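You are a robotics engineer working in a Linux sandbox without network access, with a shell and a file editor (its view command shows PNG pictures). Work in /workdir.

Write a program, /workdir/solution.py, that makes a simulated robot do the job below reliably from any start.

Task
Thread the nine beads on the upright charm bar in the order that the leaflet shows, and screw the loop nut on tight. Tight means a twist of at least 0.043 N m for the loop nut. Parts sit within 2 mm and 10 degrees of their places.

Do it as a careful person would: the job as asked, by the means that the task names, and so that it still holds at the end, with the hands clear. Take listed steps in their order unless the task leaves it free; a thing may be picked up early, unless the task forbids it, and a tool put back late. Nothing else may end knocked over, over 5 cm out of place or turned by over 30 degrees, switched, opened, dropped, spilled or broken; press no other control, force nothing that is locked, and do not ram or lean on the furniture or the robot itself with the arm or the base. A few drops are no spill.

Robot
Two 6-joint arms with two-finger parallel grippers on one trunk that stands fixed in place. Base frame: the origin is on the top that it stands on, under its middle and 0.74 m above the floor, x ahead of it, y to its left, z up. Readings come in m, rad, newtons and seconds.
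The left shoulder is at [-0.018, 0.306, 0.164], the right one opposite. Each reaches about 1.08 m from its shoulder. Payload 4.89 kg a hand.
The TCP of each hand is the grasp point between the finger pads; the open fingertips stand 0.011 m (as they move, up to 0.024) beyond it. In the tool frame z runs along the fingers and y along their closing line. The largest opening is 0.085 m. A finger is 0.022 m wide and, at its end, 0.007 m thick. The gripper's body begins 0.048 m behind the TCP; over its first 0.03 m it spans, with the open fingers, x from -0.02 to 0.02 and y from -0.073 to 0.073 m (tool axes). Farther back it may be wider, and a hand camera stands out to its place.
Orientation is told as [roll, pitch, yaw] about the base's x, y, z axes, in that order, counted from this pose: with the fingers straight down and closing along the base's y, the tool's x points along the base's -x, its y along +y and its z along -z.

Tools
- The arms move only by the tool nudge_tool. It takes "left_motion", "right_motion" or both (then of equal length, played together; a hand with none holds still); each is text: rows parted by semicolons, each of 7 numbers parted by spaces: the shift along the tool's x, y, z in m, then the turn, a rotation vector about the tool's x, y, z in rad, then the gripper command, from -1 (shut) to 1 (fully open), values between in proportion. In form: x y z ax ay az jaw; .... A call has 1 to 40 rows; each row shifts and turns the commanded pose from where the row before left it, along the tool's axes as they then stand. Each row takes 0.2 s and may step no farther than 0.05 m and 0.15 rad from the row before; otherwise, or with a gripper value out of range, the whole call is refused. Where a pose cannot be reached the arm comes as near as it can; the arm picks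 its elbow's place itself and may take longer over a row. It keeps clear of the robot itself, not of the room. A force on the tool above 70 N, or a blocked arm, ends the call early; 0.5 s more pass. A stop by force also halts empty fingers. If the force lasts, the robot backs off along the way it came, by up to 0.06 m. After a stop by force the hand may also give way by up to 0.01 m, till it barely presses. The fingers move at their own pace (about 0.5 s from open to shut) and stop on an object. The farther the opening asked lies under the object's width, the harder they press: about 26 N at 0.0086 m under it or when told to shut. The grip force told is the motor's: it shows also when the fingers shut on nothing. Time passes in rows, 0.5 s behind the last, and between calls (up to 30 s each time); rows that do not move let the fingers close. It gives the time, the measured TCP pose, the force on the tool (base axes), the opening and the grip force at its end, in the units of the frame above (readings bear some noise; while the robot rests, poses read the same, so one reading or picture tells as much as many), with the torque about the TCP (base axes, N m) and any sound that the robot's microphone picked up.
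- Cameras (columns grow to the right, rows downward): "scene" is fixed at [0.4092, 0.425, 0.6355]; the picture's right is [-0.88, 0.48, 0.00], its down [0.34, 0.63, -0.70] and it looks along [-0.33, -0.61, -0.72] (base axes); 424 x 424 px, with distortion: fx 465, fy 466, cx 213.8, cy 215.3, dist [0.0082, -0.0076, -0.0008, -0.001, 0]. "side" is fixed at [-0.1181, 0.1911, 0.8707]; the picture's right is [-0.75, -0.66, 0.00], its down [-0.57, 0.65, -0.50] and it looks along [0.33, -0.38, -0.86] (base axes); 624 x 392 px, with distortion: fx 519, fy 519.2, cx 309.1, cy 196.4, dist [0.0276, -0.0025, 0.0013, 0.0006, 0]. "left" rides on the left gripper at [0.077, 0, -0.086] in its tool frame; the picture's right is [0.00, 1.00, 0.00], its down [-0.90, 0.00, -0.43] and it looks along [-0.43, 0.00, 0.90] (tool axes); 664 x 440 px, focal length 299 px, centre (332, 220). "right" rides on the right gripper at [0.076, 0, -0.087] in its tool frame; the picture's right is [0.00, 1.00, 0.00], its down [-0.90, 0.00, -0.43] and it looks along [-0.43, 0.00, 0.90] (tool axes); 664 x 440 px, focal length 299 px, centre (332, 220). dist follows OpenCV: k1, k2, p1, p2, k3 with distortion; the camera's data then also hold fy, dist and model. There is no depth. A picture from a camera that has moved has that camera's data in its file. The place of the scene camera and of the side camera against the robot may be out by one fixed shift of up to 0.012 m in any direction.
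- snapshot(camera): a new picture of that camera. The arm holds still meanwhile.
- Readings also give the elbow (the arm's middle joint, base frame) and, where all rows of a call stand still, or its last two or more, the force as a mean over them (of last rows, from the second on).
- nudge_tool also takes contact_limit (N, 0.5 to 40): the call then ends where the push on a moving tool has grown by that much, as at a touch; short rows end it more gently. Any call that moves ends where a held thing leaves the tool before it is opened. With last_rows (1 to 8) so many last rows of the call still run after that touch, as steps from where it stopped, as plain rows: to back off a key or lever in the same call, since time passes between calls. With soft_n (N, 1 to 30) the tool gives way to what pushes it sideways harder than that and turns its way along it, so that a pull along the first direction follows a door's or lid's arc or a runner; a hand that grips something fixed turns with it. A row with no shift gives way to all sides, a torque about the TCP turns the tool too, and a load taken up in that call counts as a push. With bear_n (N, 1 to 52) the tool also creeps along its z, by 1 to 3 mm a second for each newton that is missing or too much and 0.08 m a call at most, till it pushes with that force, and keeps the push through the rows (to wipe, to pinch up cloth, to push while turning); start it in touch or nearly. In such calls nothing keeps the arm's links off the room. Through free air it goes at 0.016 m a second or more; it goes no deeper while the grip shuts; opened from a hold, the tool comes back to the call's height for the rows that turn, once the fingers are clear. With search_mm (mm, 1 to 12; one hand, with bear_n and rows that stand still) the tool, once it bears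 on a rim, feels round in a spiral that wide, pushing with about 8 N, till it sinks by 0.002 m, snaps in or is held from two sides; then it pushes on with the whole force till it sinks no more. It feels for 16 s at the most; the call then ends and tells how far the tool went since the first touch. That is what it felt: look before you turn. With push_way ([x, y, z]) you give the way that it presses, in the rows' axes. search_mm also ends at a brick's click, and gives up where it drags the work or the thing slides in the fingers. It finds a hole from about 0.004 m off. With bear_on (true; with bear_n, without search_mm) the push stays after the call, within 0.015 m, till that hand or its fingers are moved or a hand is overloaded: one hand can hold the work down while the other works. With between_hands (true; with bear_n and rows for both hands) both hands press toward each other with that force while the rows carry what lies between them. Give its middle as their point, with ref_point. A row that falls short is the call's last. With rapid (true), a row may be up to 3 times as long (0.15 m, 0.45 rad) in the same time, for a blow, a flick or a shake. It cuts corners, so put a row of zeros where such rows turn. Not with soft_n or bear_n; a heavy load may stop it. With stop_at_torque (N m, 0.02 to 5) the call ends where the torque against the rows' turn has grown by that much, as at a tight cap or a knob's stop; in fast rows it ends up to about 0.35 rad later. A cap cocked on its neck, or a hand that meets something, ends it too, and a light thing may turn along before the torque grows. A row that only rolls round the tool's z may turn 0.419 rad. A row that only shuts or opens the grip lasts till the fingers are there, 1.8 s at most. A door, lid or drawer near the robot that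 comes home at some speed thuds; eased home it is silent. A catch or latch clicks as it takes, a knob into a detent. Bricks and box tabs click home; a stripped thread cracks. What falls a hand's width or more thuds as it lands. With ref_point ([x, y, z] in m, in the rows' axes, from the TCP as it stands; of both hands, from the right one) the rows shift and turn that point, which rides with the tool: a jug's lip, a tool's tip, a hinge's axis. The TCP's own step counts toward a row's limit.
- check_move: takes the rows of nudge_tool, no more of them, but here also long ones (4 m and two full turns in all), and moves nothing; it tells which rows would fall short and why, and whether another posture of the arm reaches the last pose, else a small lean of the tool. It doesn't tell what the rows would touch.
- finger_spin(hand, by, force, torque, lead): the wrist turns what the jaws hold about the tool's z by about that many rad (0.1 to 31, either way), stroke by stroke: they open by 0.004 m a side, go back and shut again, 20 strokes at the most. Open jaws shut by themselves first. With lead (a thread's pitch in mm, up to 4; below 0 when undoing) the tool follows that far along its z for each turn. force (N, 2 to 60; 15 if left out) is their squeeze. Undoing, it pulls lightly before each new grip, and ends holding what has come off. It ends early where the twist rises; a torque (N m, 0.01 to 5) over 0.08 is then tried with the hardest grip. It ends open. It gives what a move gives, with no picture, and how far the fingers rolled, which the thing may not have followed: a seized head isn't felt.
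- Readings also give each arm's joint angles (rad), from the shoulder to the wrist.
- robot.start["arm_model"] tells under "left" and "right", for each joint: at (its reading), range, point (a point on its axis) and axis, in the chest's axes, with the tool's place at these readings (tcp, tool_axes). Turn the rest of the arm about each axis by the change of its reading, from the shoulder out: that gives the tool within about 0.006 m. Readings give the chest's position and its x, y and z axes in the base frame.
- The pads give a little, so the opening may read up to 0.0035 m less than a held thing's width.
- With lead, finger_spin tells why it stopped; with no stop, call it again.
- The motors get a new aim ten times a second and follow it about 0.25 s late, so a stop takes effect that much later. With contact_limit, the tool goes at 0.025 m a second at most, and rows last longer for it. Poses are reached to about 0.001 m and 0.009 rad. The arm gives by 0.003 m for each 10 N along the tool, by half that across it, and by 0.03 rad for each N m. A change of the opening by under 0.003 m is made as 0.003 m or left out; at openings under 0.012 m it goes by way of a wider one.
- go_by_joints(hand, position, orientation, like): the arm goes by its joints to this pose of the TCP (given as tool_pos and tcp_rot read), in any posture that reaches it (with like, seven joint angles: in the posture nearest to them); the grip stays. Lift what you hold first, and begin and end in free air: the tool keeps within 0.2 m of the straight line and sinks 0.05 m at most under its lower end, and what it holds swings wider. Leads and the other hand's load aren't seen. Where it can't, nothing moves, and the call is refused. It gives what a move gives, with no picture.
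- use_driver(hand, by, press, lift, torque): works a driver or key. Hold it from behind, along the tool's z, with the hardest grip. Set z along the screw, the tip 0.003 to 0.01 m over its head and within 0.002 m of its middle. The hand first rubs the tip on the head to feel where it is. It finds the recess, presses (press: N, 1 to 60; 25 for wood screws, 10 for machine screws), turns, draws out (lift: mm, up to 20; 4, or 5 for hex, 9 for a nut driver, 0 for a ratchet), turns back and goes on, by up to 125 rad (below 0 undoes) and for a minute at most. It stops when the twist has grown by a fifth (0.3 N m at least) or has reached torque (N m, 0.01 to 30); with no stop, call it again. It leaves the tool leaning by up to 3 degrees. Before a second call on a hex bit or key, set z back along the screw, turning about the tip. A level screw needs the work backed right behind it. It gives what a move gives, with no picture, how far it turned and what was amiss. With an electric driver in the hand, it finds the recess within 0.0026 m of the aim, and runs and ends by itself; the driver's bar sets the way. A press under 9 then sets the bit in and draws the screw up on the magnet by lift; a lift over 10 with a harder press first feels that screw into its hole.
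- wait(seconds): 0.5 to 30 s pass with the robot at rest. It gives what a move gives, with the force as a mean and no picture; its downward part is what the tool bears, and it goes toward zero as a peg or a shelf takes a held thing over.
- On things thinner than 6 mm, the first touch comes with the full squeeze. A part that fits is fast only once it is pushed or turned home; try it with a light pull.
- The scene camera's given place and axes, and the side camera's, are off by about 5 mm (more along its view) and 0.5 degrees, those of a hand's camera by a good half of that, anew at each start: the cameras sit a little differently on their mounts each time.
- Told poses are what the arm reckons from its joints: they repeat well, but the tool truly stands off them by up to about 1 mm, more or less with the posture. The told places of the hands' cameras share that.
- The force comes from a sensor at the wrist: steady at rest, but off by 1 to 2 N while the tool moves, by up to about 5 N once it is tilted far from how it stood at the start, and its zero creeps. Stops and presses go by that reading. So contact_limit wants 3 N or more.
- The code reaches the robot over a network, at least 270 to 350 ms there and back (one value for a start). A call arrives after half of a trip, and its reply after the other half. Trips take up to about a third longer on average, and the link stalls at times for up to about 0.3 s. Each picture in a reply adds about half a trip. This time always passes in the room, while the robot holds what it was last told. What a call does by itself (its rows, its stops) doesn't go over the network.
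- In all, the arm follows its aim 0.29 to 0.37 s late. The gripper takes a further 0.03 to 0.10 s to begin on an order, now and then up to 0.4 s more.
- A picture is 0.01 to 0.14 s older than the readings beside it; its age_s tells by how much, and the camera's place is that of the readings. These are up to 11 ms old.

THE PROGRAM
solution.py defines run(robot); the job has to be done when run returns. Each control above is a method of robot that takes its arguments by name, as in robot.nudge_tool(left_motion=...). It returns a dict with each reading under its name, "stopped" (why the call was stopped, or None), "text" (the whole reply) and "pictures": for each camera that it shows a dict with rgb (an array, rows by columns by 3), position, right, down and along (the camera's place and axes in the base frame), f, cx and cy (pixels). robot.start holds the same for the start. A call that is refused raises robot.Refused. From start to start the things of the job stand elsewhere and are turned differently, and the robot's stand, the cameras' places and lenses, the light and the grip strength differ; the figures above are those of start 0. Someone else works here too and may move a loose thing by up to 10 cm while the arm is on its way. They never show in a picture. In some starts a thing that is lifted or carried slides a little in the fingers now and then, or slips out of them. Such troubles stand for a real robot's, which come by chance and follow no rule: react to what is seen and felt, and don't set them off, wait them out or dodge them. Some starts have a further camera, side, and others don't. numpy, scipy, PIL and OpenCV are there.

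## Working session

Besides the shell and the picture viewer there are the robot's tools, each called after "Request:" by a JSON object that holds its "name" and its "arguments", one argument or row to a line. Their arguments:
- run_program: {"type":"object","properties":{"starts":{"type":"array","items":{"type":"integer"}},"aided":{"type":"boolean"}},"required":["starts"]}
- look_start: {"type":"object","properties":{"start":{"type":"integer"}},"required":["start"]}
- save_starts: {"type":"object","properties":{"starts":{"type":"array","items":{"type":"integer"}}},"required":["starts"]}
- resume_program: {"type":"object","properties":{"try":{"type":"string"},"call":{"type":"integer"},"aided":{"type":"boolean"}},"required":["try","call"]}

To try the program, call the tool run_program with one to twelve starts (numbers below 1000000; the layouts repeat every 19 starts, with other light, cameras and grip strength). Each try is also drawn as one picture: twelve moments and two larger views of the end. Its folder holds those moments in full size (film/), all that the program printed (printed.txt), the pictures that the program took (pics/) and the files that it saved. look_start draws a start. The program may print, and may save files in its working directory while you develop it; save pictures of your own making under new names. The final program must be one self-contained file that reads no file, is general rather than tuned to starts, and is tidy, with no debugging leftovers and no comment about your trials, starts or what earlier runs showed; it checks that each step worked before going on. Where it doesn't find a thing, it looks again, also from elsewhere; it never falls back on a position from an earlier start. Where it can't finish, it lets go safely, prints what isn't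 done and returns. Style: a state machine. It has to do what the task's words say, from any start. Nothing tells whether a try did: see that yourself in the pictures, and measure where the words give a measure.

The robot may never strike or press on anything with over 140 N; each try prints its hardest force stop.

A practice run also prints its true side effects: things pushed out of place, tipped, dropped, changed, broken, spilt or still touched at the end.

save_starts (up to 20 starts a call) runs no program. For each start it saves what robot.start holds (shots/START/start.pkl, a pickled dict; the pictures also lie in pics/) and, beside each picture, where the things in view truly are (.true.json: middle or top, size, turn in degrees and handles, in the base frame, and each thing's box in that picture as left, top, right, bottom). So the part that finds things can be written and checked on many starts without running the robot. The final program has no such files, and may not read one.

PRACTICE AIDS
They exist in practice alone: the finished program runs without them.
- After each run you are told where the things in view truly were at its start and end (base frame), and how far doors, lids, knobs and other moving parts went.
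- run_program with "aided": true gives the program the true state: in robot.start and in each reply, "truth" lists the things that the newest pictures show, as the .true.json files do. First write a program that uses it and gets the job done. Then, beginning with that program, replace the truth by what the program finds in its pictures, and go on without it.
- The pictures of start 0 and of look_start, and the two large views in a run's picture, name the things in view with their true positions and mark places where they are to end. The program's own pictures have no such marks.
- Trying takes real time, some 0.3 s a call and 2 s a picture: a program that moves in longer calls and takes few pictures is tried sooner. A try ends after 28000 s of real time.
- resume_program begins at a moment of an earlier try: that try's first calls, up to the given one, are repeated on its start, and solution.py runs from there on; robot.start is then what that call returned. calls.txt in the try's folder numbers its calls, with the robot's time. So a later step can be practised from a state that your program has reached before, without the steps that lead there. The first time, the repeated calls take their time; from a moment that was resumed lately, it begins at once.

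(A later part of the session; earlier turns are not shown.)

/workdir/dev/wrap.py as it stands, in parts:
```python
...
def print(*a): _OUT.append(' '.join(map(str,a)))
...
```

Request:
{"name": "run_program", "arguments": {
  "starts": [620,621,622,623,624,625,626,627,628,629]
}}

```text
start 620: the program ran to its end; ended at 598 s after 251 calls; force stops 0; side effects: none; picture: runs/030_start620/film.png
truly, at the start (base frame, m): ribbed bead middle [0.193, 0.111, 0.008], turned -86.0 degrees; barrel bead middle [0.189, -0.203, 0.011], turned -103.0 degrees; ring bead middle [0.247, 0.067, 0.008], turned -86.0 degrees; barrel bead middle [0.248, -0.168, 0.01], turned -103.0 degrees; drum bead middle [0.143, 0.107, 0.012], turned -86.0 degrees; barrel bead middle [0.147, 0.059, 0.01], turned -86.0 degrees; ring bead middle [0.238, -0.214, 0.008], turned -103.0 degrees; barrel bead middle [0.297, -0.178, 0.011], turned -103.0 degrees; ribbed bead middle [0.286, -0.225, 0.008], turned -103.0 degrees; loop nut middle [0.199, -0.157, 0.017], turned -78.0 degrees; charm leaflet middle [0.522, -0.063, 0.133], turned -79.0 degrees; collar leaflet middle [0.509, 0.445, 0.133], turned -90.0 degrees; square stone middle [0.325, 0.235, 0.01], turned -117.0 degrees; spare stone middle [0.328, 0.286, 0.01], turned -70.0 degrees; drop stone middle [0.276, 0.236, 0.01], turned -66.0 degrees; stone tray middle [0.275, 0.26, 0.005], turned -90.0 degrees
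truly, at the end (base frame, m): ribbed bead middle [0.26, -0.04, 0.075], turned -80.0 degrees; barrel bead middle [0.26, -0.041, 0.154], turned -116.0 degrees; ring bead middle [0.26, -0.041, 0.143], turned -54.0 degrees; barrel bead middle [0.26, -0.041, 0.106], turned -84.0 degrees; drum bead middle [0.26, -0.041, 0.12], turned -40.0 degrees; barrel bead middle [0.26, -0.041, 0.133], turned -70.0 degrees; ring bead middle [0.26, -0.041, 0.096], turned -162.0 degrees; barrel bead middle [0.26, -0.041, 0.085], turned -39.0 degrees; ribbed bead middle [0.26, -0.041, 0.164], turned -69.0 degrees; loop nut middle [0.26, -0.041, 0.183], turned -90.0 degrees; charm bar middle [0.26, -0.041, 0.094], turned -88.0 degrees; spare bead middle [0.197, 0.063, 0.01], turned -86.0 degrees; spare bead middle [0.243, 0.115, 0.011], turned -86.0 degrees; bead tray middle [0.195, 0.087, 0.005], turned -86.0 degrees; bead tray middle [0.243, -0.191, 0.005], turned -103.0 degrees; charm leaflet middle [0.522, -0.063, 0.133], turned -79.0 degrees
The leaflet shows: silver, black, gold, teal, red, teal, gold, black, silver
Setback: that is ivory, not silver.
The silver bead is on the bar.
The black bead is on the bar.
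The gold bead is on the bar.
The teal bead is on the bar.
The red bead is on the bar.
The teal bead is on the bar.
The gold bead is on the bar.
The black bead is on the bar.
Setback: that is nut, not silver.
The silver bead is on the bar.
The nut is tight.
Done.

start 621: the program ran to its end; ended at 603 s after 280 calls; force stops 0; side effects: none; picture: runs/030_start621/film.png
truly, at the start (base frame, m): ribbed bead middle [0.198, 0.027, 0.008], turned -95.0 degrees; barrel bead middle [0.218, -0.329, 0.011], turned -101.0 degrees; ring bead middle [0.244, -0.026, 0.008], turned -95.0 degrees; barrel bead middle [0.276, -0.291, 0.01], turned -101.0 degrees; drum bead middle [0.148, 0.031, 0.012], turned -95.0 degrees; barrel bead middle [0.144, -0.017, 0.01], turned -95.0 degrees; ring bead middle [0.267, -0.339, 0.008], turned -101.0 degrees; barrel bead middle [0.325, -0.301, 0.011], turned -101.0 degrees; ribbed bead middle [0.316, -0.348, 0.008], turned -101.0 degrees; loop nut middle [0.227, -0.282, 0.017], turned -76.0 degrees; charm leaflet middle [0.562, -0.246, 0.133], turned -101.0 degrees; charm bar middle [0.31, -0.142, 0.094], turned -90.0 degrees; collar leaflet middle [0.559, 0.345, 0.133], turned -90.0 degrees
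truly, at the end (base frame, m): ribbed bead middle [0.31, -0.142, 0.075], turned -107.0 degrees; barrel bead middle [0.31, -0.143, 0.154], turned -153.0 degrees; ring bead middle [0.31, -0.142, 0.096], turned -97.0 degrees; barrel bead middle [0.31, -0.143, 0.133], turned -100.0 degrees; drum bead middle [0.31, -0.142, 0.119], turned -63.0 degrees; barrel bead middle [0.31, -0.142, 0.106], turned -78.0 degrees; ring bead middle [0.31, -0.143, 0.143], turned -100.0 degrees; barrel bead middle [0.31, -0.142, 0.085], turned -34.0 degrees; ribbed bead middle [0.31, -0.143, 0.164], turned -97.0 degrees; loop nut middle [0.31, -0.144, 0.183], turned -82.0 degrees; charm bar middle [0.31, -0.142, 0.094], turned -88.0 degrees; spare bead middle [0.194, -0.021, 0.01], turned -95.0 degrees; spare bead middle [0.248, 0.022, 0.011], turned -95.0 degrees; charm leaflet middle [0.562, -0.246, 0.133], turned -101.0 degrees; bead tray middle [0.272, -0.315, 0.005], turned -101.0 degrees; bead tray middle [0.196, 0.003, 0.005], turned -95.0 degrees
The leaflet shows: silver, black, gold, teal, red, teal, gold, black, silver
The silver bead is on the bar.
The black bead is on the bar.
The gold bead is on the bar.
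Setback: the bead didn't go over the bar's tip.
The teal bead is on the bar.
The red bead is on the bar.
The teal bead is on the bar.
The gold bead is on the bar.
The black bead is on the bar.
Setback: that is ivory, not silver.
Setback: that is nut, not silver.
The silver bead is on the bar.
The nut is tight.
Done.

start 622: the program ran to its end; ended at 584 s after 263 calls; force stops 0; side effects: none; picture: runs/030_start622/film.png
truly, at the start (base frame, m): ribbed bead middle [0.307, 0.11, 0.008], turned -78.0 degrees; barrel bead middle [0.146, -0.191, 0.011], turned -95.0 degrees; ring bead middle [0.366, 0.073, 0.008], turned -78.0 degrees; barrel bead middle [0.2, -0.148, 0.01], turned -95.0 degrees; drum bead middle [0.258, 0.099, 0.012], turned -78.0 degrees; barrel bead middle [0.268, 0.052, 0.01], turned -78.0 degrees; ring bead middle [0.196, -0.196, 0.008], turned -95.0 degrees; barrel bead middle [0.25, -0.153, 0.011], turned -95.0 degrees; ribbed bead middle [0.246, -0.2, 0.008], turned -95.0 degrees; loop nut middle [0.151, -0.143, 0.017], turned -70.0 degrees; charm leaflet middle [0.582, -0.121, 0.133], turned -99.0 degrees; square stone middle [0.375, 0.235, 0.01], turned -117.0 degrees; spare bead middle [0.356, 0.12, 0.011], turned -78.0 degrees; collar leaflet middle [0.559, 0.445, 0.133], turned -90.0 degrees; spare stone middle [0.378, 0.286, 0.01], turned -70.0 degrees; drop stone middle [0.326, 0.236, 0.01], turned -66.0 degrees
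truly, at the end (base frame, m): ribbed bead middle [0.31, -0.041, 0.075], turned -96.0 degrees; barrel bead middle [0.31, -0.043, 0.154], turned -96.0 degrees; ring bead middle [0.31, -0.042, 0.143], turned -78.0 degrees; barrel bead middle [0.31, -0.042, 0.106], turned -79.0 degrees; drum bead middle [0.31, -0.042, 0.119], turned -3.0 degrees; barrel bead middle [0.31, -0.042, 0.133], turned -62.0 degrees; ring bead middle [0.309, -0.041, 0.096], turned -100.0 degrees; barrel bead middle [0.31, -0.041, 0.085], turned -122.0 degrees; ribbed bead middle [0.31, -0.043, 0.164], turned -65.0 degrees; loop nut middle [0.31, -0.043, 0.183], turned -91.0 degrees; charm bar middle [0.31, -0.042, 0.094], turned -90.0 degrees; spare bead middle [0.317, 0.063, 0.01], turned -78.0 degrees; bead tray middle [0.312, 0.086, 0.005], turned -78.0 degrees; spare bead middle [0.356, 0.12, 0.011], turned -78.0 degrees; bead tray middle [0.198, -0.172, 0.005], turned -95.0 degrees; charm leaflet middle [0.582, -0.121, 0.133], turned -99.0 degrees
The leaflet shows: silver, black, gold, teal, red, teal, gold, black, silver
Setback: that is ivory, not silver.
Setback: that is nut, not silver.
The silver bead is on the bar.
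The black bead is on the bar.
The gold bead is on the bar.
The teal bead is on the bar.
The red bead is on the bar.
The teal bead is on the bar.
The gold bead is on the bar.
The black bead is on the bar.
The silver bead is on the bar.
The nut is tight.
Done.

start 623: the program ran to its end; ended at 573 s after 250 calls; force stops 0; side effects: none; picture: runs/030_start623/film.png
truly, at the start (base frame, m): ribbed bead middle [0.26, 0.12, 0.008], turned -96.0 degrees; barrel bead middle [0.168, -0.2, 0.011], turned -91.0 degrees; ring bead middle [0.305, 0.067, 0.008], turned -96.0 degrees; barrel bead middle [0.219, -0.153, 0.01], turned -91.0 degrees; drum bead middle [0.21, 0.125, 0.012], turned -96.0 degrees; barrel bead middle [0.205, 0.078, 0.01], turned -96.0 degrees; ring bead middle [0.218, -0.201, 0.008], turned -91.0 degrees; barrel bead middle [0.269, -0.154, 0.011], turned -91.0 degrees; ribbed bead middle [0.268, -0.202, 0.008], turned -91.0 degrees; loop nut middle [0.169, -0.152, 0.017], turned -66.0 degrees; charm leaflet middle [0.547, -0.099, 0.133], turned -88.0 degrees; collar leaflet middle [0.509, 0.445, 0.133], turned -90.0 degrees; spare stone middle [0.328, 0.286, 0.01], turned -70.0 degrees; square stone middle [0.325, 0.235, 0.01], turned -117.0 degrees
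truly, at the end (base frame, m): ribbed bead middle [0.26, -0.041, 0.075], turned -108.0 degrees; barrel bead middle [0.26, -0.042, 0.154], turned -87.0 degrees; ring bead middle [0.26, -0.042, 0.143], turned -97.0 degrees; barrel bead middle [0.26, -0.042, 0.106], turned -92.0 degrees; drum bead middle [0.26, -0.042, 0.119], turned -109.0 degrees; barrel bead middle [0.26, -0.042, 0.133], turned -95.0 degrees; ring bead middle [0.26, -0.041, 0.096], turned -103.0 degrees; barrel bead middle [0.26, -0.041, 0.085], turned -47.0 degrees; ribbed bead middle [0.26, -0.043, 0.164], turned -57.0 degrees; loop nut middle [0.26, -0.043, 0.183], turned -88.0 degrees; charm bar middle [0.26, -0.042, 0.094], turned -89.0 degrees; spare bead middle [0.255, 0.072, 0.01], turned -96.0 degrees; bead tray middle [0.257, 0.096, 0.005], turned -96.0 degrees; bead tray middle [0.218, -0.177, 0.005], turned -91.0 degrees; spare bead middle [0.31, 0.115, 0.011], turned -96.0 degrees; charm leaflet middle [0.547, -0.099, 0.133], turned -88.0 degrees
The leaflet shows: silver, black, gold, teal, red, teal, gold, black, silver
Setback: that is ivory, not silver.
The silver bead is on the bar.
The black bead is on the bar.
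The gold bead is on the bar.
The teal bead is on the bar.
Setback: the red part isn't where it was seen.
The red bead is on the bar.
The teal bead is on the bar.
The gold bead is on the bar.
The black bead is on the bar.
The silver bead is on the bar.
The nut is tight.
Done.

start 624: the program ran to its end; ended at 607 s after 253 calls; force stops 0; side effects: none; picture: runs/030_start624/film.png
truly, at the start (base frame, m): ribbed bead middle [0.189, 0.106, 0.008], turned -78.0 degrees; barrel bead middle [0.17, -0.229, 0.011], turned -84.0 degrees; ring bead middle [0.248, 0.069, 0.008], turned -78.0 degrees; barrel bead middle [0.215, -0.176, 0.01], turned -84.0 degrees; drum bead middle [0.141, 0.095, 0.012], turned -78.0 degrees; barrel bead middle [0.15, 0.048, 0.01], turned -78.0 degrees; ring bead middle [0.219, -0.224, 0.008], turned -84.0 degrees; barrel bead middle [0.265, -0.171, 0.011], turned -84.0 degrees; ribbed bead middle [0.269, -0.219, 0.008], turned -84.0 degrees; loop nut middle [0.165, -0.181, 0.017], turned -59.0 degrees; charm leaflet middle [0.496, -0.096, 0.133], turned -87.0 degrees; charm bar middle [0.26, -0.042, 0.094], turned -90.0 degrees; square stone middle [0.325, 0.235, 0.01], turned -117.0 degrees; spare bead middle [0.238, 0.116, 0.011], turned -78.0 degrees; spare stone middle [0.328, 0.286, 0.01], turned -70.0 degrees; drop stone middle [0.276, 0.236, 0.01], turned -66.0 degrees
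truly, at the end (base frame, m): ribbed bead middle [0.26, -0.041, 0.075], turned -77.0 degrees; barrel bead middle [0.26, -0.043, 0.154], turned -114.0 degrees; ring bead middle [0.26, -0.043, 0.143], turned -77.0 degrees; barrel bead middle [0.26, -0.043, 0.133], turned -40.0 degrees; drum bead middle [0.26, -0.042, 0.119], turned -51.0 degrees; barrel bead middle [0.26, -0.042, 0.106], turned -75.0 degrees; ring bead middle [0.26, -0.042, 0.096], turned -126.0 degrees; barrel bead middle [0.26, -0.042, 0.085], turned -26.0 degrees; ribbed bead middle [0.26, -0.044, 0.164], turned -56.0 degrees; loop nut middle [0.26, -0.043, 0.183], turned -87.0 degrees; charm bar middle [0.26, -0.042, 0.094], turned -89.0 degrees; spare bead middle [0.199, 0.059, 0.01], turned -78.0 degrees; charm leaflet middle [0.496, -0.096, 0.133], turned -87.0 degrees; bead tray middle [0.194, 0.082, 0.005], turned -78.0 degrees; spare bead middle [0.238, 0.116, 0.011], turned -78.0 degrees; bead tray middle [0.217, -0.2, 0.005], turned -84.0 degrees
The leaflet shows: silver, black, gold, teal, red, teal, gold, black, silver
Setback: that is ivory, not silver.
The silver bead is on the bar.
The black bead is on the bar.
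The gold bead is on the bar.
The teal bead is on the bar.
The red bead is on the bar.
The teal bead is on the bar.
The gold bead is on the bar.
The black bead is on the bar.
Setback: that is nut, not silver.
The silver bead is on the bar.
The nut is tight.
Done.

start 625: the program ran to its end; ended at 603 s after 278 calls; force stops 0; side effects: none; picture: runs/030_start625/film.png
truly, at the start (base frame, m): ribbed bead middle [0.231, 0.115, 0.008], turned -73.0 degrees; barrel bead middle [0.206, -0.242, 0.011], turned -68.0 degrees; ring bead middle [0.293, 0.084, 0.008], turned -73.0 degrees; barrel bead middle [0.234, -0.178, 0.01], turned -68.0 degrees; drum bead middle [0.183, 0.1, 0.012], turned -73.0 degrees; barrel bead middle [0.197, 0.055, 0.01], turned -73.0 degrees; ring bead middle [0.252, -0.223, 0.008], turned -68.0 degrees; barrel bead middle [0.28, -0.159, 0.011], turned -68.0 degrees; ribbed bead middle [0.298, -0.204, 0.008], turned -68.0 degrees; loop nut middle [0.187, -0.197, 0.017], turned -43.0 degrees; charm leaflet middle [0.521, -0.108, 0.133], turned -98.0 degrees; square stone middle [0.325, 0.235, 0.01], turned -117.0 degrees; collar leaflet middle [0.509, 0.445, 0.133], turned -90.0 degrees; spare bead middle [0.278, 0.13, 0.011], turned -73.0 degrees; spare stone middle [0.328, 0.286, 0.01], turned -70.0 degrees; drop stone middle [0.276, 0.236, 0.01], turned -66.0 degrees
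truly, at the end (base frame, m): ribbed bead middle [0.26, -0.041, 0.075], turned -82.0 degrees; barrel bead middle [0.261, -0.042, 0.154], turned -170.0 degrees; ring bead middle [0.261, -0.042, 0.143], turned -70.0 degrees; barrel bead middle [0.261, -0.042, 0.106], turned -62.0 degrees; drum bead middle [0.261, -0.042, 0.119], turned -40.0 degrees; barrel bead middle [0.261, -0.042, 0.133], turned -70.0 degrees; ring bead middle [0.261, -0.042, 0.096], turned -52.0 degrees; barrel bead middle [0.26, -0.041, 0.085], turned -32.0 degrees; ribbed bead middle [0.26, -0.043, 0.164], turned -35.0 degrees; loop nut middle [0.261, -0.044, 0.183], turned -86.0 degrees; charm bar middle [0.26, -0.042, 0.094], turned -88.0 degrees; spare bead middle [0.245, 0.069, 0.01], turned -73.0 degrees; bead tray middle [0.238, 0.092, 0.005], turned -73.0 degrees; spare bead middle [0.278, 0.13, 0.011], turned -73.0 degrees; bead tray middle [0.243, -0.201, 0.005], turned -68.0 degrees; charm leaflet middle [0.521, -0.108, 0.133], turned -98.0 degrees
The leaflet shows: silver, black, gold, teal, red, teal, gold, black, silver
Setback: that is ivory, not silver.
Setback: that is nut, not silver.
The silver bead is on the bar.
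The black bead is on the bar.
The gold bead is on the bar.
The teal bead is on the bar.
The red bead is on the bar.
The teal bead is on the bar.
The gold bead is on the bar.
Setback: the black part has slid in the fingers.
The black bead is on the bar.
The silver bead is on the bar.
The nut is tight.
Done.

start 626: the program ran to its end; ended at 587 s after 258 calls; force stops 0; side effects: none; picture: runs/030_start626/film.png
truly, at the start (base frame, m): ribbed bead middle [0.214, 0.121, 0.008], turned -85.0 degrees; barrel bead middle [0.236, -0.205, 0.011], turned -89.0 degrees; ring bead middle [0.268, 0.078, 0.008], turned -85.0 degrees; barrel bead middle [0.284, -0.156, 0.01], turned -89.0 degrees; drum bead middle [0.165, 0.117, 0.012], turned -85.0 degrees; barrel bead middle [0.169, 0.069, 0.01], turned -85.0 degrees; ring bead middle [0.286, -0.204, 0.008], turned -89.0 degrees; barrel bead middle [0.334, -0.154, 0.011], turned -89.0 degrees; ribbed bead middle [0.336, -0.202, 0.008], turned -89.0 degrees; loop nut middle [0.234, -0.157, 0.017], turned -64.0 degrees; charm leaflet middle [0.533, -0.134, 0.133], turned -83.0 degrees; collar leaflet middle [0.509, 0.445, 0.133], turned -90.0 degrees; square stone middle [0.325, 0.235, 0.01], turned -117.0 degrees; spare stone middle [0.328, 0.286, 0.01], turned -70.0 degrees
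truly, at the end (base frame, m): ribbed bead middle [0.26, -0.04, 0.075], turned -146.0 degrees; barrel bead middle [0.26, -0.041, 0.154], turned -87.0 degrees; ring bead middle [0.26, -0.041, 0.143], turned -84.0 degrees; barrel bead middle [0.26, -0.041, 0.106], turned -121.0 degrees; drum bead middle [0.261, -0.041, 0.12], turned -23.0 degrees; barrel bead middle [0.261, -0.041, 0.133], turned -98.0 degrees; ring bead middle [0.26, -0.04, 0.096], turned -85.0 degrees; barrel bead middle [0.26, -0.04, 0.085], turned -86.0 degrees; ribbed bead middle [0.261, -0.041, 0.164], turned -57.0 degrees; loop nut middle [0.26, -0.041, 0.183], turned -86.0 degrees; charm bar middle [0.26, -0.041, 0.094], turned -88.0 degrees; spare bead middle [0.218, 0.073, 0.01], turned -85.0 degrees; bead tray middle [0.285, -0.18, 0.005], turned -89.0 degrees; bead tray middle [0.216, 0.097, 0.005], turned -85.0 degrees; spare bead middle [0.264, 0.125, 0.011], turned -85.0 degrees; charm leaflet middle [0.533, -0.134, 0.133], turned -83.0 degrees
The leaflet shows: silver, black, gold, teal, red, teal, gold, black, silver
Setback: that is ivory, not silver.
Setback: that is nut, not silver.
The silver bead is on the bar.
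The black bead is on the bar.
The gold bead is on the bar.
Setback: the teal part isn't where it was seen.
The teal bead is on the bar.
The red bead is on the bar.
The teal bead is on the bar.
The gold bead is on the bar.
The black bead is on the bar.
The silver bead is on the bar.
The nut is tight.
Done.

start 627: the program ran to its end; ended at 650 s after 329 calls; force stops 0; side effects: none; picture: runs/030_start627/film.png
truly, at the start (base frame, m): ribbed bead middle [0.235, 0.038, 0.008], turned -92.0 degrees; barrel bead middle [0.122, -0.305, 0.011], turned -89.0 degrees; ring bead middle [0.283, -0.012, 0.008], turned -92.0 degrees; barrel bead middle [0.171, -0.256, 0.01], turned -89.0 degrees; drum bead middle [0.185, 0.04, 0.012], turned -92.0 degrees; barrel bead middle [0.183, -0.008, 0.01], turned -92.0 degrees; ring bead middle [0.172, -0.304, 0.008], turned -89.0 degrees; barrel bead middle [0.221, -0.255, 0.011], turned -89.0 degrees; ribbed bead middle [0.222, -0.303, 0.008], turned -89.0 degrees; loop nut middle [0.121, -0.257, 0.017], turned -64.0 degrees; charm leaflet middle [0.488, -0.128, 0.133], turned -91.0 degrees; charm bar middle [0.26, -0.142, 0.094], turned -90.0 degrees; spare bead middle [0.285, 0.036, 0.011], turned -92.0 degrees; spare bead middle [0.233, -0.01, 0.01], turned -92.0 degrees; bead tray middle [0.234, 0.014, 0.005], turned -92.0 degrees; square stone middle [0.325, 0.135, 0.01], turned -117.0 degrees
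truly, at the end (base frame, m): ribbed bead middle [0.26, -0.141, 0.075], turned -93.0 degrees; barrel bead middle [0.26, -0.144, 0.154], turned -10.0 degrees; ring bead middle [0.26, -0.142, 0.096], turned -92.0 degrees; barrel bead middle [0.259, -0.143, 0.133], turned -87.0 degrees; drum bead middle [0.26, -0.143, 0.119], turned -90.0 degrees; barrel bead middle [0.26, -0.142, 0.106], turned -122.0 degrees; ring bead middle [0.259, -0.143, 0.143], turned -72.0 degrees; barrel bead middle [0.26, -0.142, 0.085], turned -49.0 degrees; ribbed bead middle [0.26, -0.144, 0.164], turned -69.0 degrees; loop nut middle [0.26, -0.145, 0.183], turned -89.0 degrees; charm bar middle [0.26, -0.142, 0.094], turned -89.0 degrees; charm leaflet middle [0.488, -0.128, 0.133], turned -91.0 degrees; spare bead middle [0.233, -0.01, 0.01], turned -92.0 degrees; bead tray middle [0.234, 0.014, 0.005], turned -92.0 degrees; bead tray middle [0.171, -0.281, 0.005], turned -89.0 degrees; spare bead middle [0.285, 0.036, 0.011], turned -92.0 degrees
The leaflet shows: silver, black, gold, teal, red, teal, gold, black, silver
The silver bead is on the bar.
The black bead is on the bar.
The gold bead is on the bar.
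The teal bead is on the bar.
The red bead is on the bar.
The teal bead is on the bar.
The gold bead is on the bar.
The black bead is on the bar.
Setback: that is ivory, not silver.
Setback: that is nut, not silver.
The silver bead is on the bar.
The nut is tight.
Done.

start 628: the program ran to its end; ended at 604 s after 258 calls; force stops 0; side effects: none; picture: runs/030_start628/film.png
truly, at the start (base frame, m): ribbed bead middle [0.272, 0.077, 0.008], turned -79.0 degrees; barrel bead middle [0.157, -0.239, 0.011], turned -111.0 degrees; ring bead middle [0.331, 0.04, 0.008], turned -79.0 degrees; barrel bead middle [0.221, -0.211, 0.01], turned -111.0 degrees; drum bead middle [0.223, 0.067, 0.012], turned -79.0 degrees; barrel bead middle [0.233, 0.02, 0.01], turned -79.0 degrees; ring bead middle [0.204, -0.256, 0.008], turned -111.0 degrees; barrel bead middle [0.267, -0.229, 0.011], turned -111.0 degrees; ribbed bead middle [0.25, -0.274, 0.008], turned -111.0 degrees; loop nut middle [0.174, -0.194, 0.017], turned -86.0 degrees; charm leaflet middle [0.525, -0.103, 0.133], turned -90.0 degrees; charm bar middle [0.31, -0.092, 0.094], turned -90.0 degrees; square stone middle [0.375, 0.185, 0.01], turned -117.0 degrees; spare bead middle [0.321, 0.087, 0.011], turned -79.0 degrees; spare stone middle [0.378, 0.236, 0.01], turned -70.0 degrees; spare bead middle [0.282, 0.03, 0.01], turned -79.0 degrees
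truly, at the end (base frame, m): ribbed bead middle [0.31, -0.091, 0.075], turned -76.0 degrees; barrel bead middle [0.31, -0.092, 0.154], turned -169.0 degrees; ring bead middle [0.31, -0.092, 0.143], turned -75.0 degrees; barrel bead middle [0.31, -0.091, 0.106], turned -108.0 degrees; drum bead middle [0.31, -0.091, 0.119], turned -77.0 degrees; barrel bead middle [0.31, -0.092, 0.133], turned -77.0 degrees; ring bead middle [0.31, -0.091, 0.096], turned -143.0 degrees; barrel bead middle [0.31, -0.091, 0.085], turned -169.0 degrees; ribbed bead middle [0.31, -0.092, 0.164], turned -102.0 degrees; loop nut middle [0.31, -0.093, 0.183], turned -86.0 degrees; charm bar middle [0.31, -0.091, 0.094], turned -88.0 degrees; charm leaflet middle [0.525, -0.103, 0.133], turned -90.0 degrees; spare bead middle [0.282, 0.03, 0.01], turned -79.0 degrees; bead tray middle [0.277, 0.053, 0.005], turned -79.0 degrees; spare bead middle [0.322, 0.087, 0.011], turned -79.0 degrees; bead tray middle [0.212, -0.234, 0.005], turned -111.0 degrees
The leaflet shows: silver, black, gold, teal, red, teal, gold, black, silver
Setback: that is ivory, not silver.
The silver bead is on the bar.
Setback: the black part isn't where it was seen.
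The black bead is on the bar.
The gold bead is on the bar.
The teal bead is on the bar.
The red bead is on the bar.
The teal bead is on the bar.
The gold bead is on the bar.
The black bead is on the bar.
Setback: that is nut, not silver.
The silver bead is on the bar.
The nut is tight.
Done.

start 629: the program ran to its end; ended at 585 s after 268 calls; force stops 0; side effects: none; picture: runs/030_start629/film.png
truly, at the start (base frame, m): ribbed bead middle [0.311, 0.03, 0.008], turned -93.0 degrees; barrel bead middle [0.174, -0.314, 0.011], turned -80.0 degrees; ring bead middle [0.358, -0.021, 0.008], turned -93.0 degrees; barrel bead middle [0.215, -0.259, 0.01], turned -80.0 degrees; drum bead middle [0.261, 0.033, 0.012], turned -93.0 degrees; barrel bead middle [0.258, -0.015, 0.01], turned -93.0 degrees; ring bead middle [0.223, -0.306, 0.008], turned -80.0 degrees; barrel bead middle [0.265, -0.25, 0.011], turned -80.0 degrees; ribbed bead middle [0.273, -0.298, 0.008], turned -80.0 degrees; loop nut middle [0.166, -0.267, 0.017], turned -55.0 degrees; charm leaflet middle [0.555, -0.191, 0.133], turned -80.0 degrees; charm bar middle [0.31, -0.142, 0.094], turned -90.0 degrees; spare bead middle [0.361, 0.027, 0.011], turned -93.0 degrees; spare bead middle [0.308, -0.018, 0.01], turned -93.0 degrees; bead tray middle [0.31, 0.006, 0.005], turned -93.0 degrees; square stone middle [0.375, 0.135, 0.01], turned -117.0 degrees
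truly, at the end (base frame, m): ribbed bead middle [0.31, -0.141, 0.075], turned -91.0 degrees; barrel bead middle [0.31, -0.142, 0.154], turned -75.0 degrees; ring bead middle [0.309, -0.141, 0.096], turned -92.0 degrees; barrel bead middle [0.31, -0.142, 0.106], turned -76.0 degrees; drum bead middle [0.31, -0.142, 0.119], turned -91.0 degrees; barrel bead middle [0.31, -0.142, 0.133], turned -91.0 degrees; ring bead middle [0.31, -0.142, 0.143], turned -152.0 degrees; barrel bead middle [0.31, -0.141, 0.085], turned -15.0 degrees; ribbed bead middle [0.31, -0.142, 0.164], turned -74.0 degrees; loop nut middle [0.31, -0.142, 0.183], turned -83.0 degrees; charm bar middle [0.31, -0.141, 0.094], turned -88.0 degrees; spare bead middle [0.308, -0.018, 0.01], turned -93.0 degrees; charm leaflet middle [0.555, -0.191, 0.133], turned -80.0 degrees; bead tray middle [0.31, 0.006, 0.005], turned -93.0 degrees; spare bead middle [0.361, 0.027, 0.011], turned -93.0 degrees; bead tray middle [0.219, -0.283, 0.005], turned -81.0 degrees
The leaflet shows: silver, black, gold, teal, red, teal, gold, black, silver
Setback: that is ivory, not silver.
The silver bead is on the bar.
The black bead is on the bar.
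The gold bead is on the bar.
The teal bead is on the bar.
The red bead is on the bar.
The teal bead is on the bar.
The gold bead is on the bar.
The black bead is on the bar.
Setback: that is nut, not silver.
The silver bead is on the bar.
The nut is tight.
Done.
```

View /workdir/runs/030_start621/film.png

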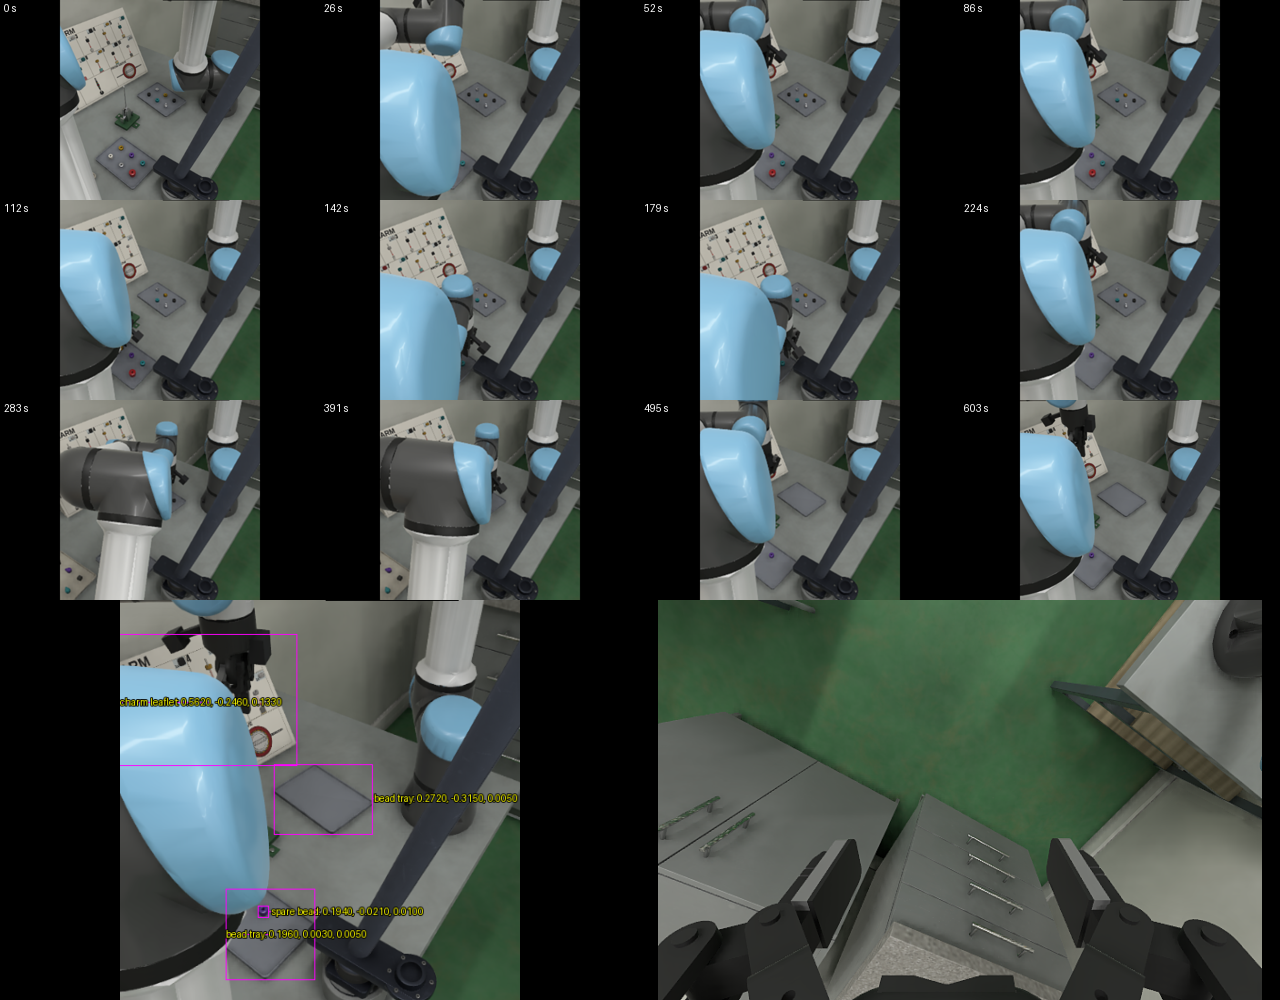

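View /workdir/runs/030_start625/film.png

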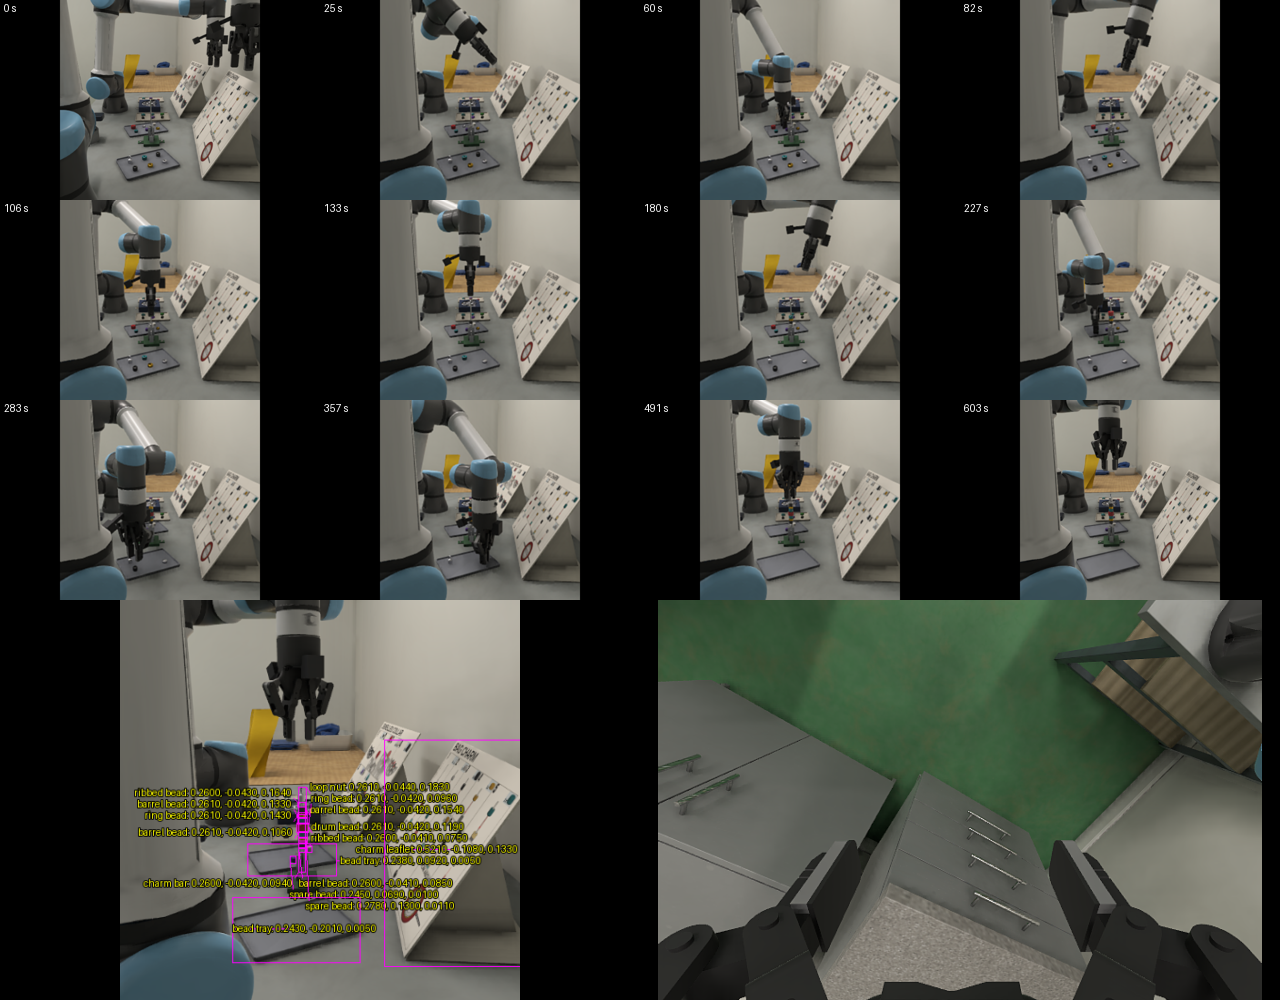

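```bash
cd /workdir && grep -n -A48 "def tighten" solution.py; grep -n "TIGHT" solution.py; for s in 621 625; do echo == $s; tail -n 12 runs/030_start$s/calls.txt | cut -c1-220; done
```

```text
1092:    def tighten(self):
1093-        """Screw the nut down, centring the hand before each turn, until it withstands the torque from a fresh grip."""
1094-        hand = self.hand
1095-        hand.set_opening(SIZES["nut"][0] + 0.008)
1096-        for _ in range(15):
1097-            centre = self.upright_tip + (0.027 - self.nut_turns * THREAD_PITCH) * UP
1098-            hand.settle(tool_pose(centre, angles_of(hand.tool)[0]))
1099-            rolled, stopped = hand.spin(by=2 * np.pi, force=20, torque=NUT_TORQUE, lead=1000 * THREAD_PITCH)
1100-            self.nut_turns += rolled / (2 * np.pi)
1101-            if hand.width < SIZES["nut"][0]:
1102-                return self.setback("the nut has come off the bar", State.RECOVER)
1103-            if "torque" in stopped and rolled < 1.0 and self.nut_turns > LEAST_NUT_TURNS:
1104-                print("The nut is tight.")
1105-                self.to_do.pop(0)
1106-                break
1107-        return State.WITHDRAW
1108-
1109-    def withdraw(self):
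1110-        """Let go and rise clear of the work."""
1111-        self.hand.set_opening(max(self.hand.width, SIZES["nut"][0] + 0.02))
1112-        self.hand.move(overhead(self.hand.tool).raised(0.08))
1113-        return State.DONE
1114-
1115-    # ----------------------------------------------------------------------- when things go wrong
1116-
1117-    def recover(self):
1118-        """Rise clear, and go on from what the fingers still hold."""
1119-        self.hand.move(overhead(self.hand.tool))
1120-        if self.hand.holds(self.wanted) and self.held:
1121-            return State.AIM
1122-        return State.CHECK_BEAD if self.held and self.wanted != "nut" else State.SURVEY
1123-
1124-    def give_up(self):
1125-        if self.held and self.hand.holds(self.wanted):
1126-            self.set_down(self.taken_at)
1127-        return State.WITHDRAW
1128-
1129-
1130-def run(robot):
1131-    Job(robot).run()
715:    TIGHTEN = auto()
1089:                return State.TIGHTEN
== 621
269 494.7 s finger_spin
270 495.8 s nudge_tool
271 522.5 s finger_spin
272 523.7 s nudge_tool
273 524.8 s nudge_tool
274 552.0 s finger_spin
275 553.1 s nudge_tool
276 587.4 s finger_spin
277 588.5 s nudge_tool
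278 600.4 s finger_spin
279 601.7 s nudge_tool
280 603.2 s nudge_tool
== 625
267 493.3 s nudge_tool
268 494.4 s nudge_tool
269 522.3 s finger_spin
270 523.4 s nudge_tool
271 524.5 s nudge_tool
272 551.8 s finger_spin
273 552.8 s nudge_tool
274 587.4 s finger_spin
275 588.5 s nudge_tool
276 600.1 s finger_spin
277 601.4 s nudge_tool
278 602.9 s nudge_tool
```

```bash
cd /workdir && grep -n "^NUT_TORQUE" solution.py; python3 - <<'E'
import glob, cv2, numpy as np
fs = sorted(glob.glob('runs/030_start621/pics/*left*.png'))
print(len(fs), fs[-8:])
ims = [cv2.imread(f) for f in fs[-8:]]
ims = [cv2.resize(i, None, fx=0.6, fy=0.6) for i in ims]
while len(ims) < 8: ims.append(np.zeros_like(ims[0]))
cv2.imwrite('/tmp/last621.png', np.vstack([np.hstack(ims[:4]), np.hstack(ims[4:])]))
E
```

```text
69 ['runs/030_start621/pics/268_left.png', 'runs/030_start621/pics/277_left.png', 'runs/030_start621/pics/279_left.png', 'runs/030_start621/pics/282_left.png', 'runs/030_start621/pics/290_left.png', 'runs/030_start621/pics/294_left.png', 'runs/030_start621/pics/298_left.png', 'runs/030_start621/pics/301_left.png']
```

View /tmp/last621.png

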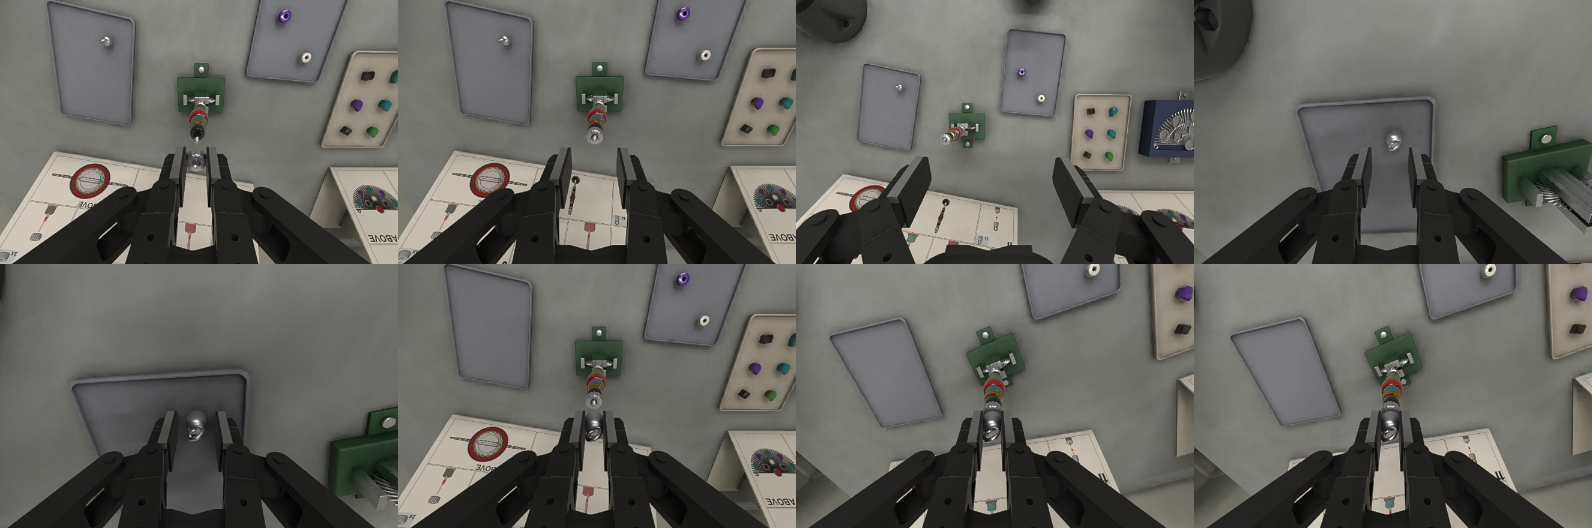

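```bash
cd /workdir && grep -n "NUT_TORQUE" solution.py; cmp solution.py final_v6.py && echo unchanged; grep -h "Setback" runs/030_start62*/printed.txt | sort | uniq -c
```

```text
683:THREAD_PITCH, NUT_TORQUE, LEAST_NUT_TURNS = 0.0007, 0.06, 3
1099:            rolled, stopped = hand.spin(by=2 * np.pi, force=20, torque=NUT_TORQUE, lead=1000 * THREAD_PITCH)
unchanged
     10 Setback: that is ivory, not silver.
      9 Setback: that is nut, not silver.
      1 Setback: the bead didn't go over the bar's tip.
      1 Setback: the black part has slid in the fingers.
      1 Setback: the black part isn't where it was seen.
      1 Setback: the red part isn't where it was seen.
      1 Setback: the teal part isn't where it was seen.
```

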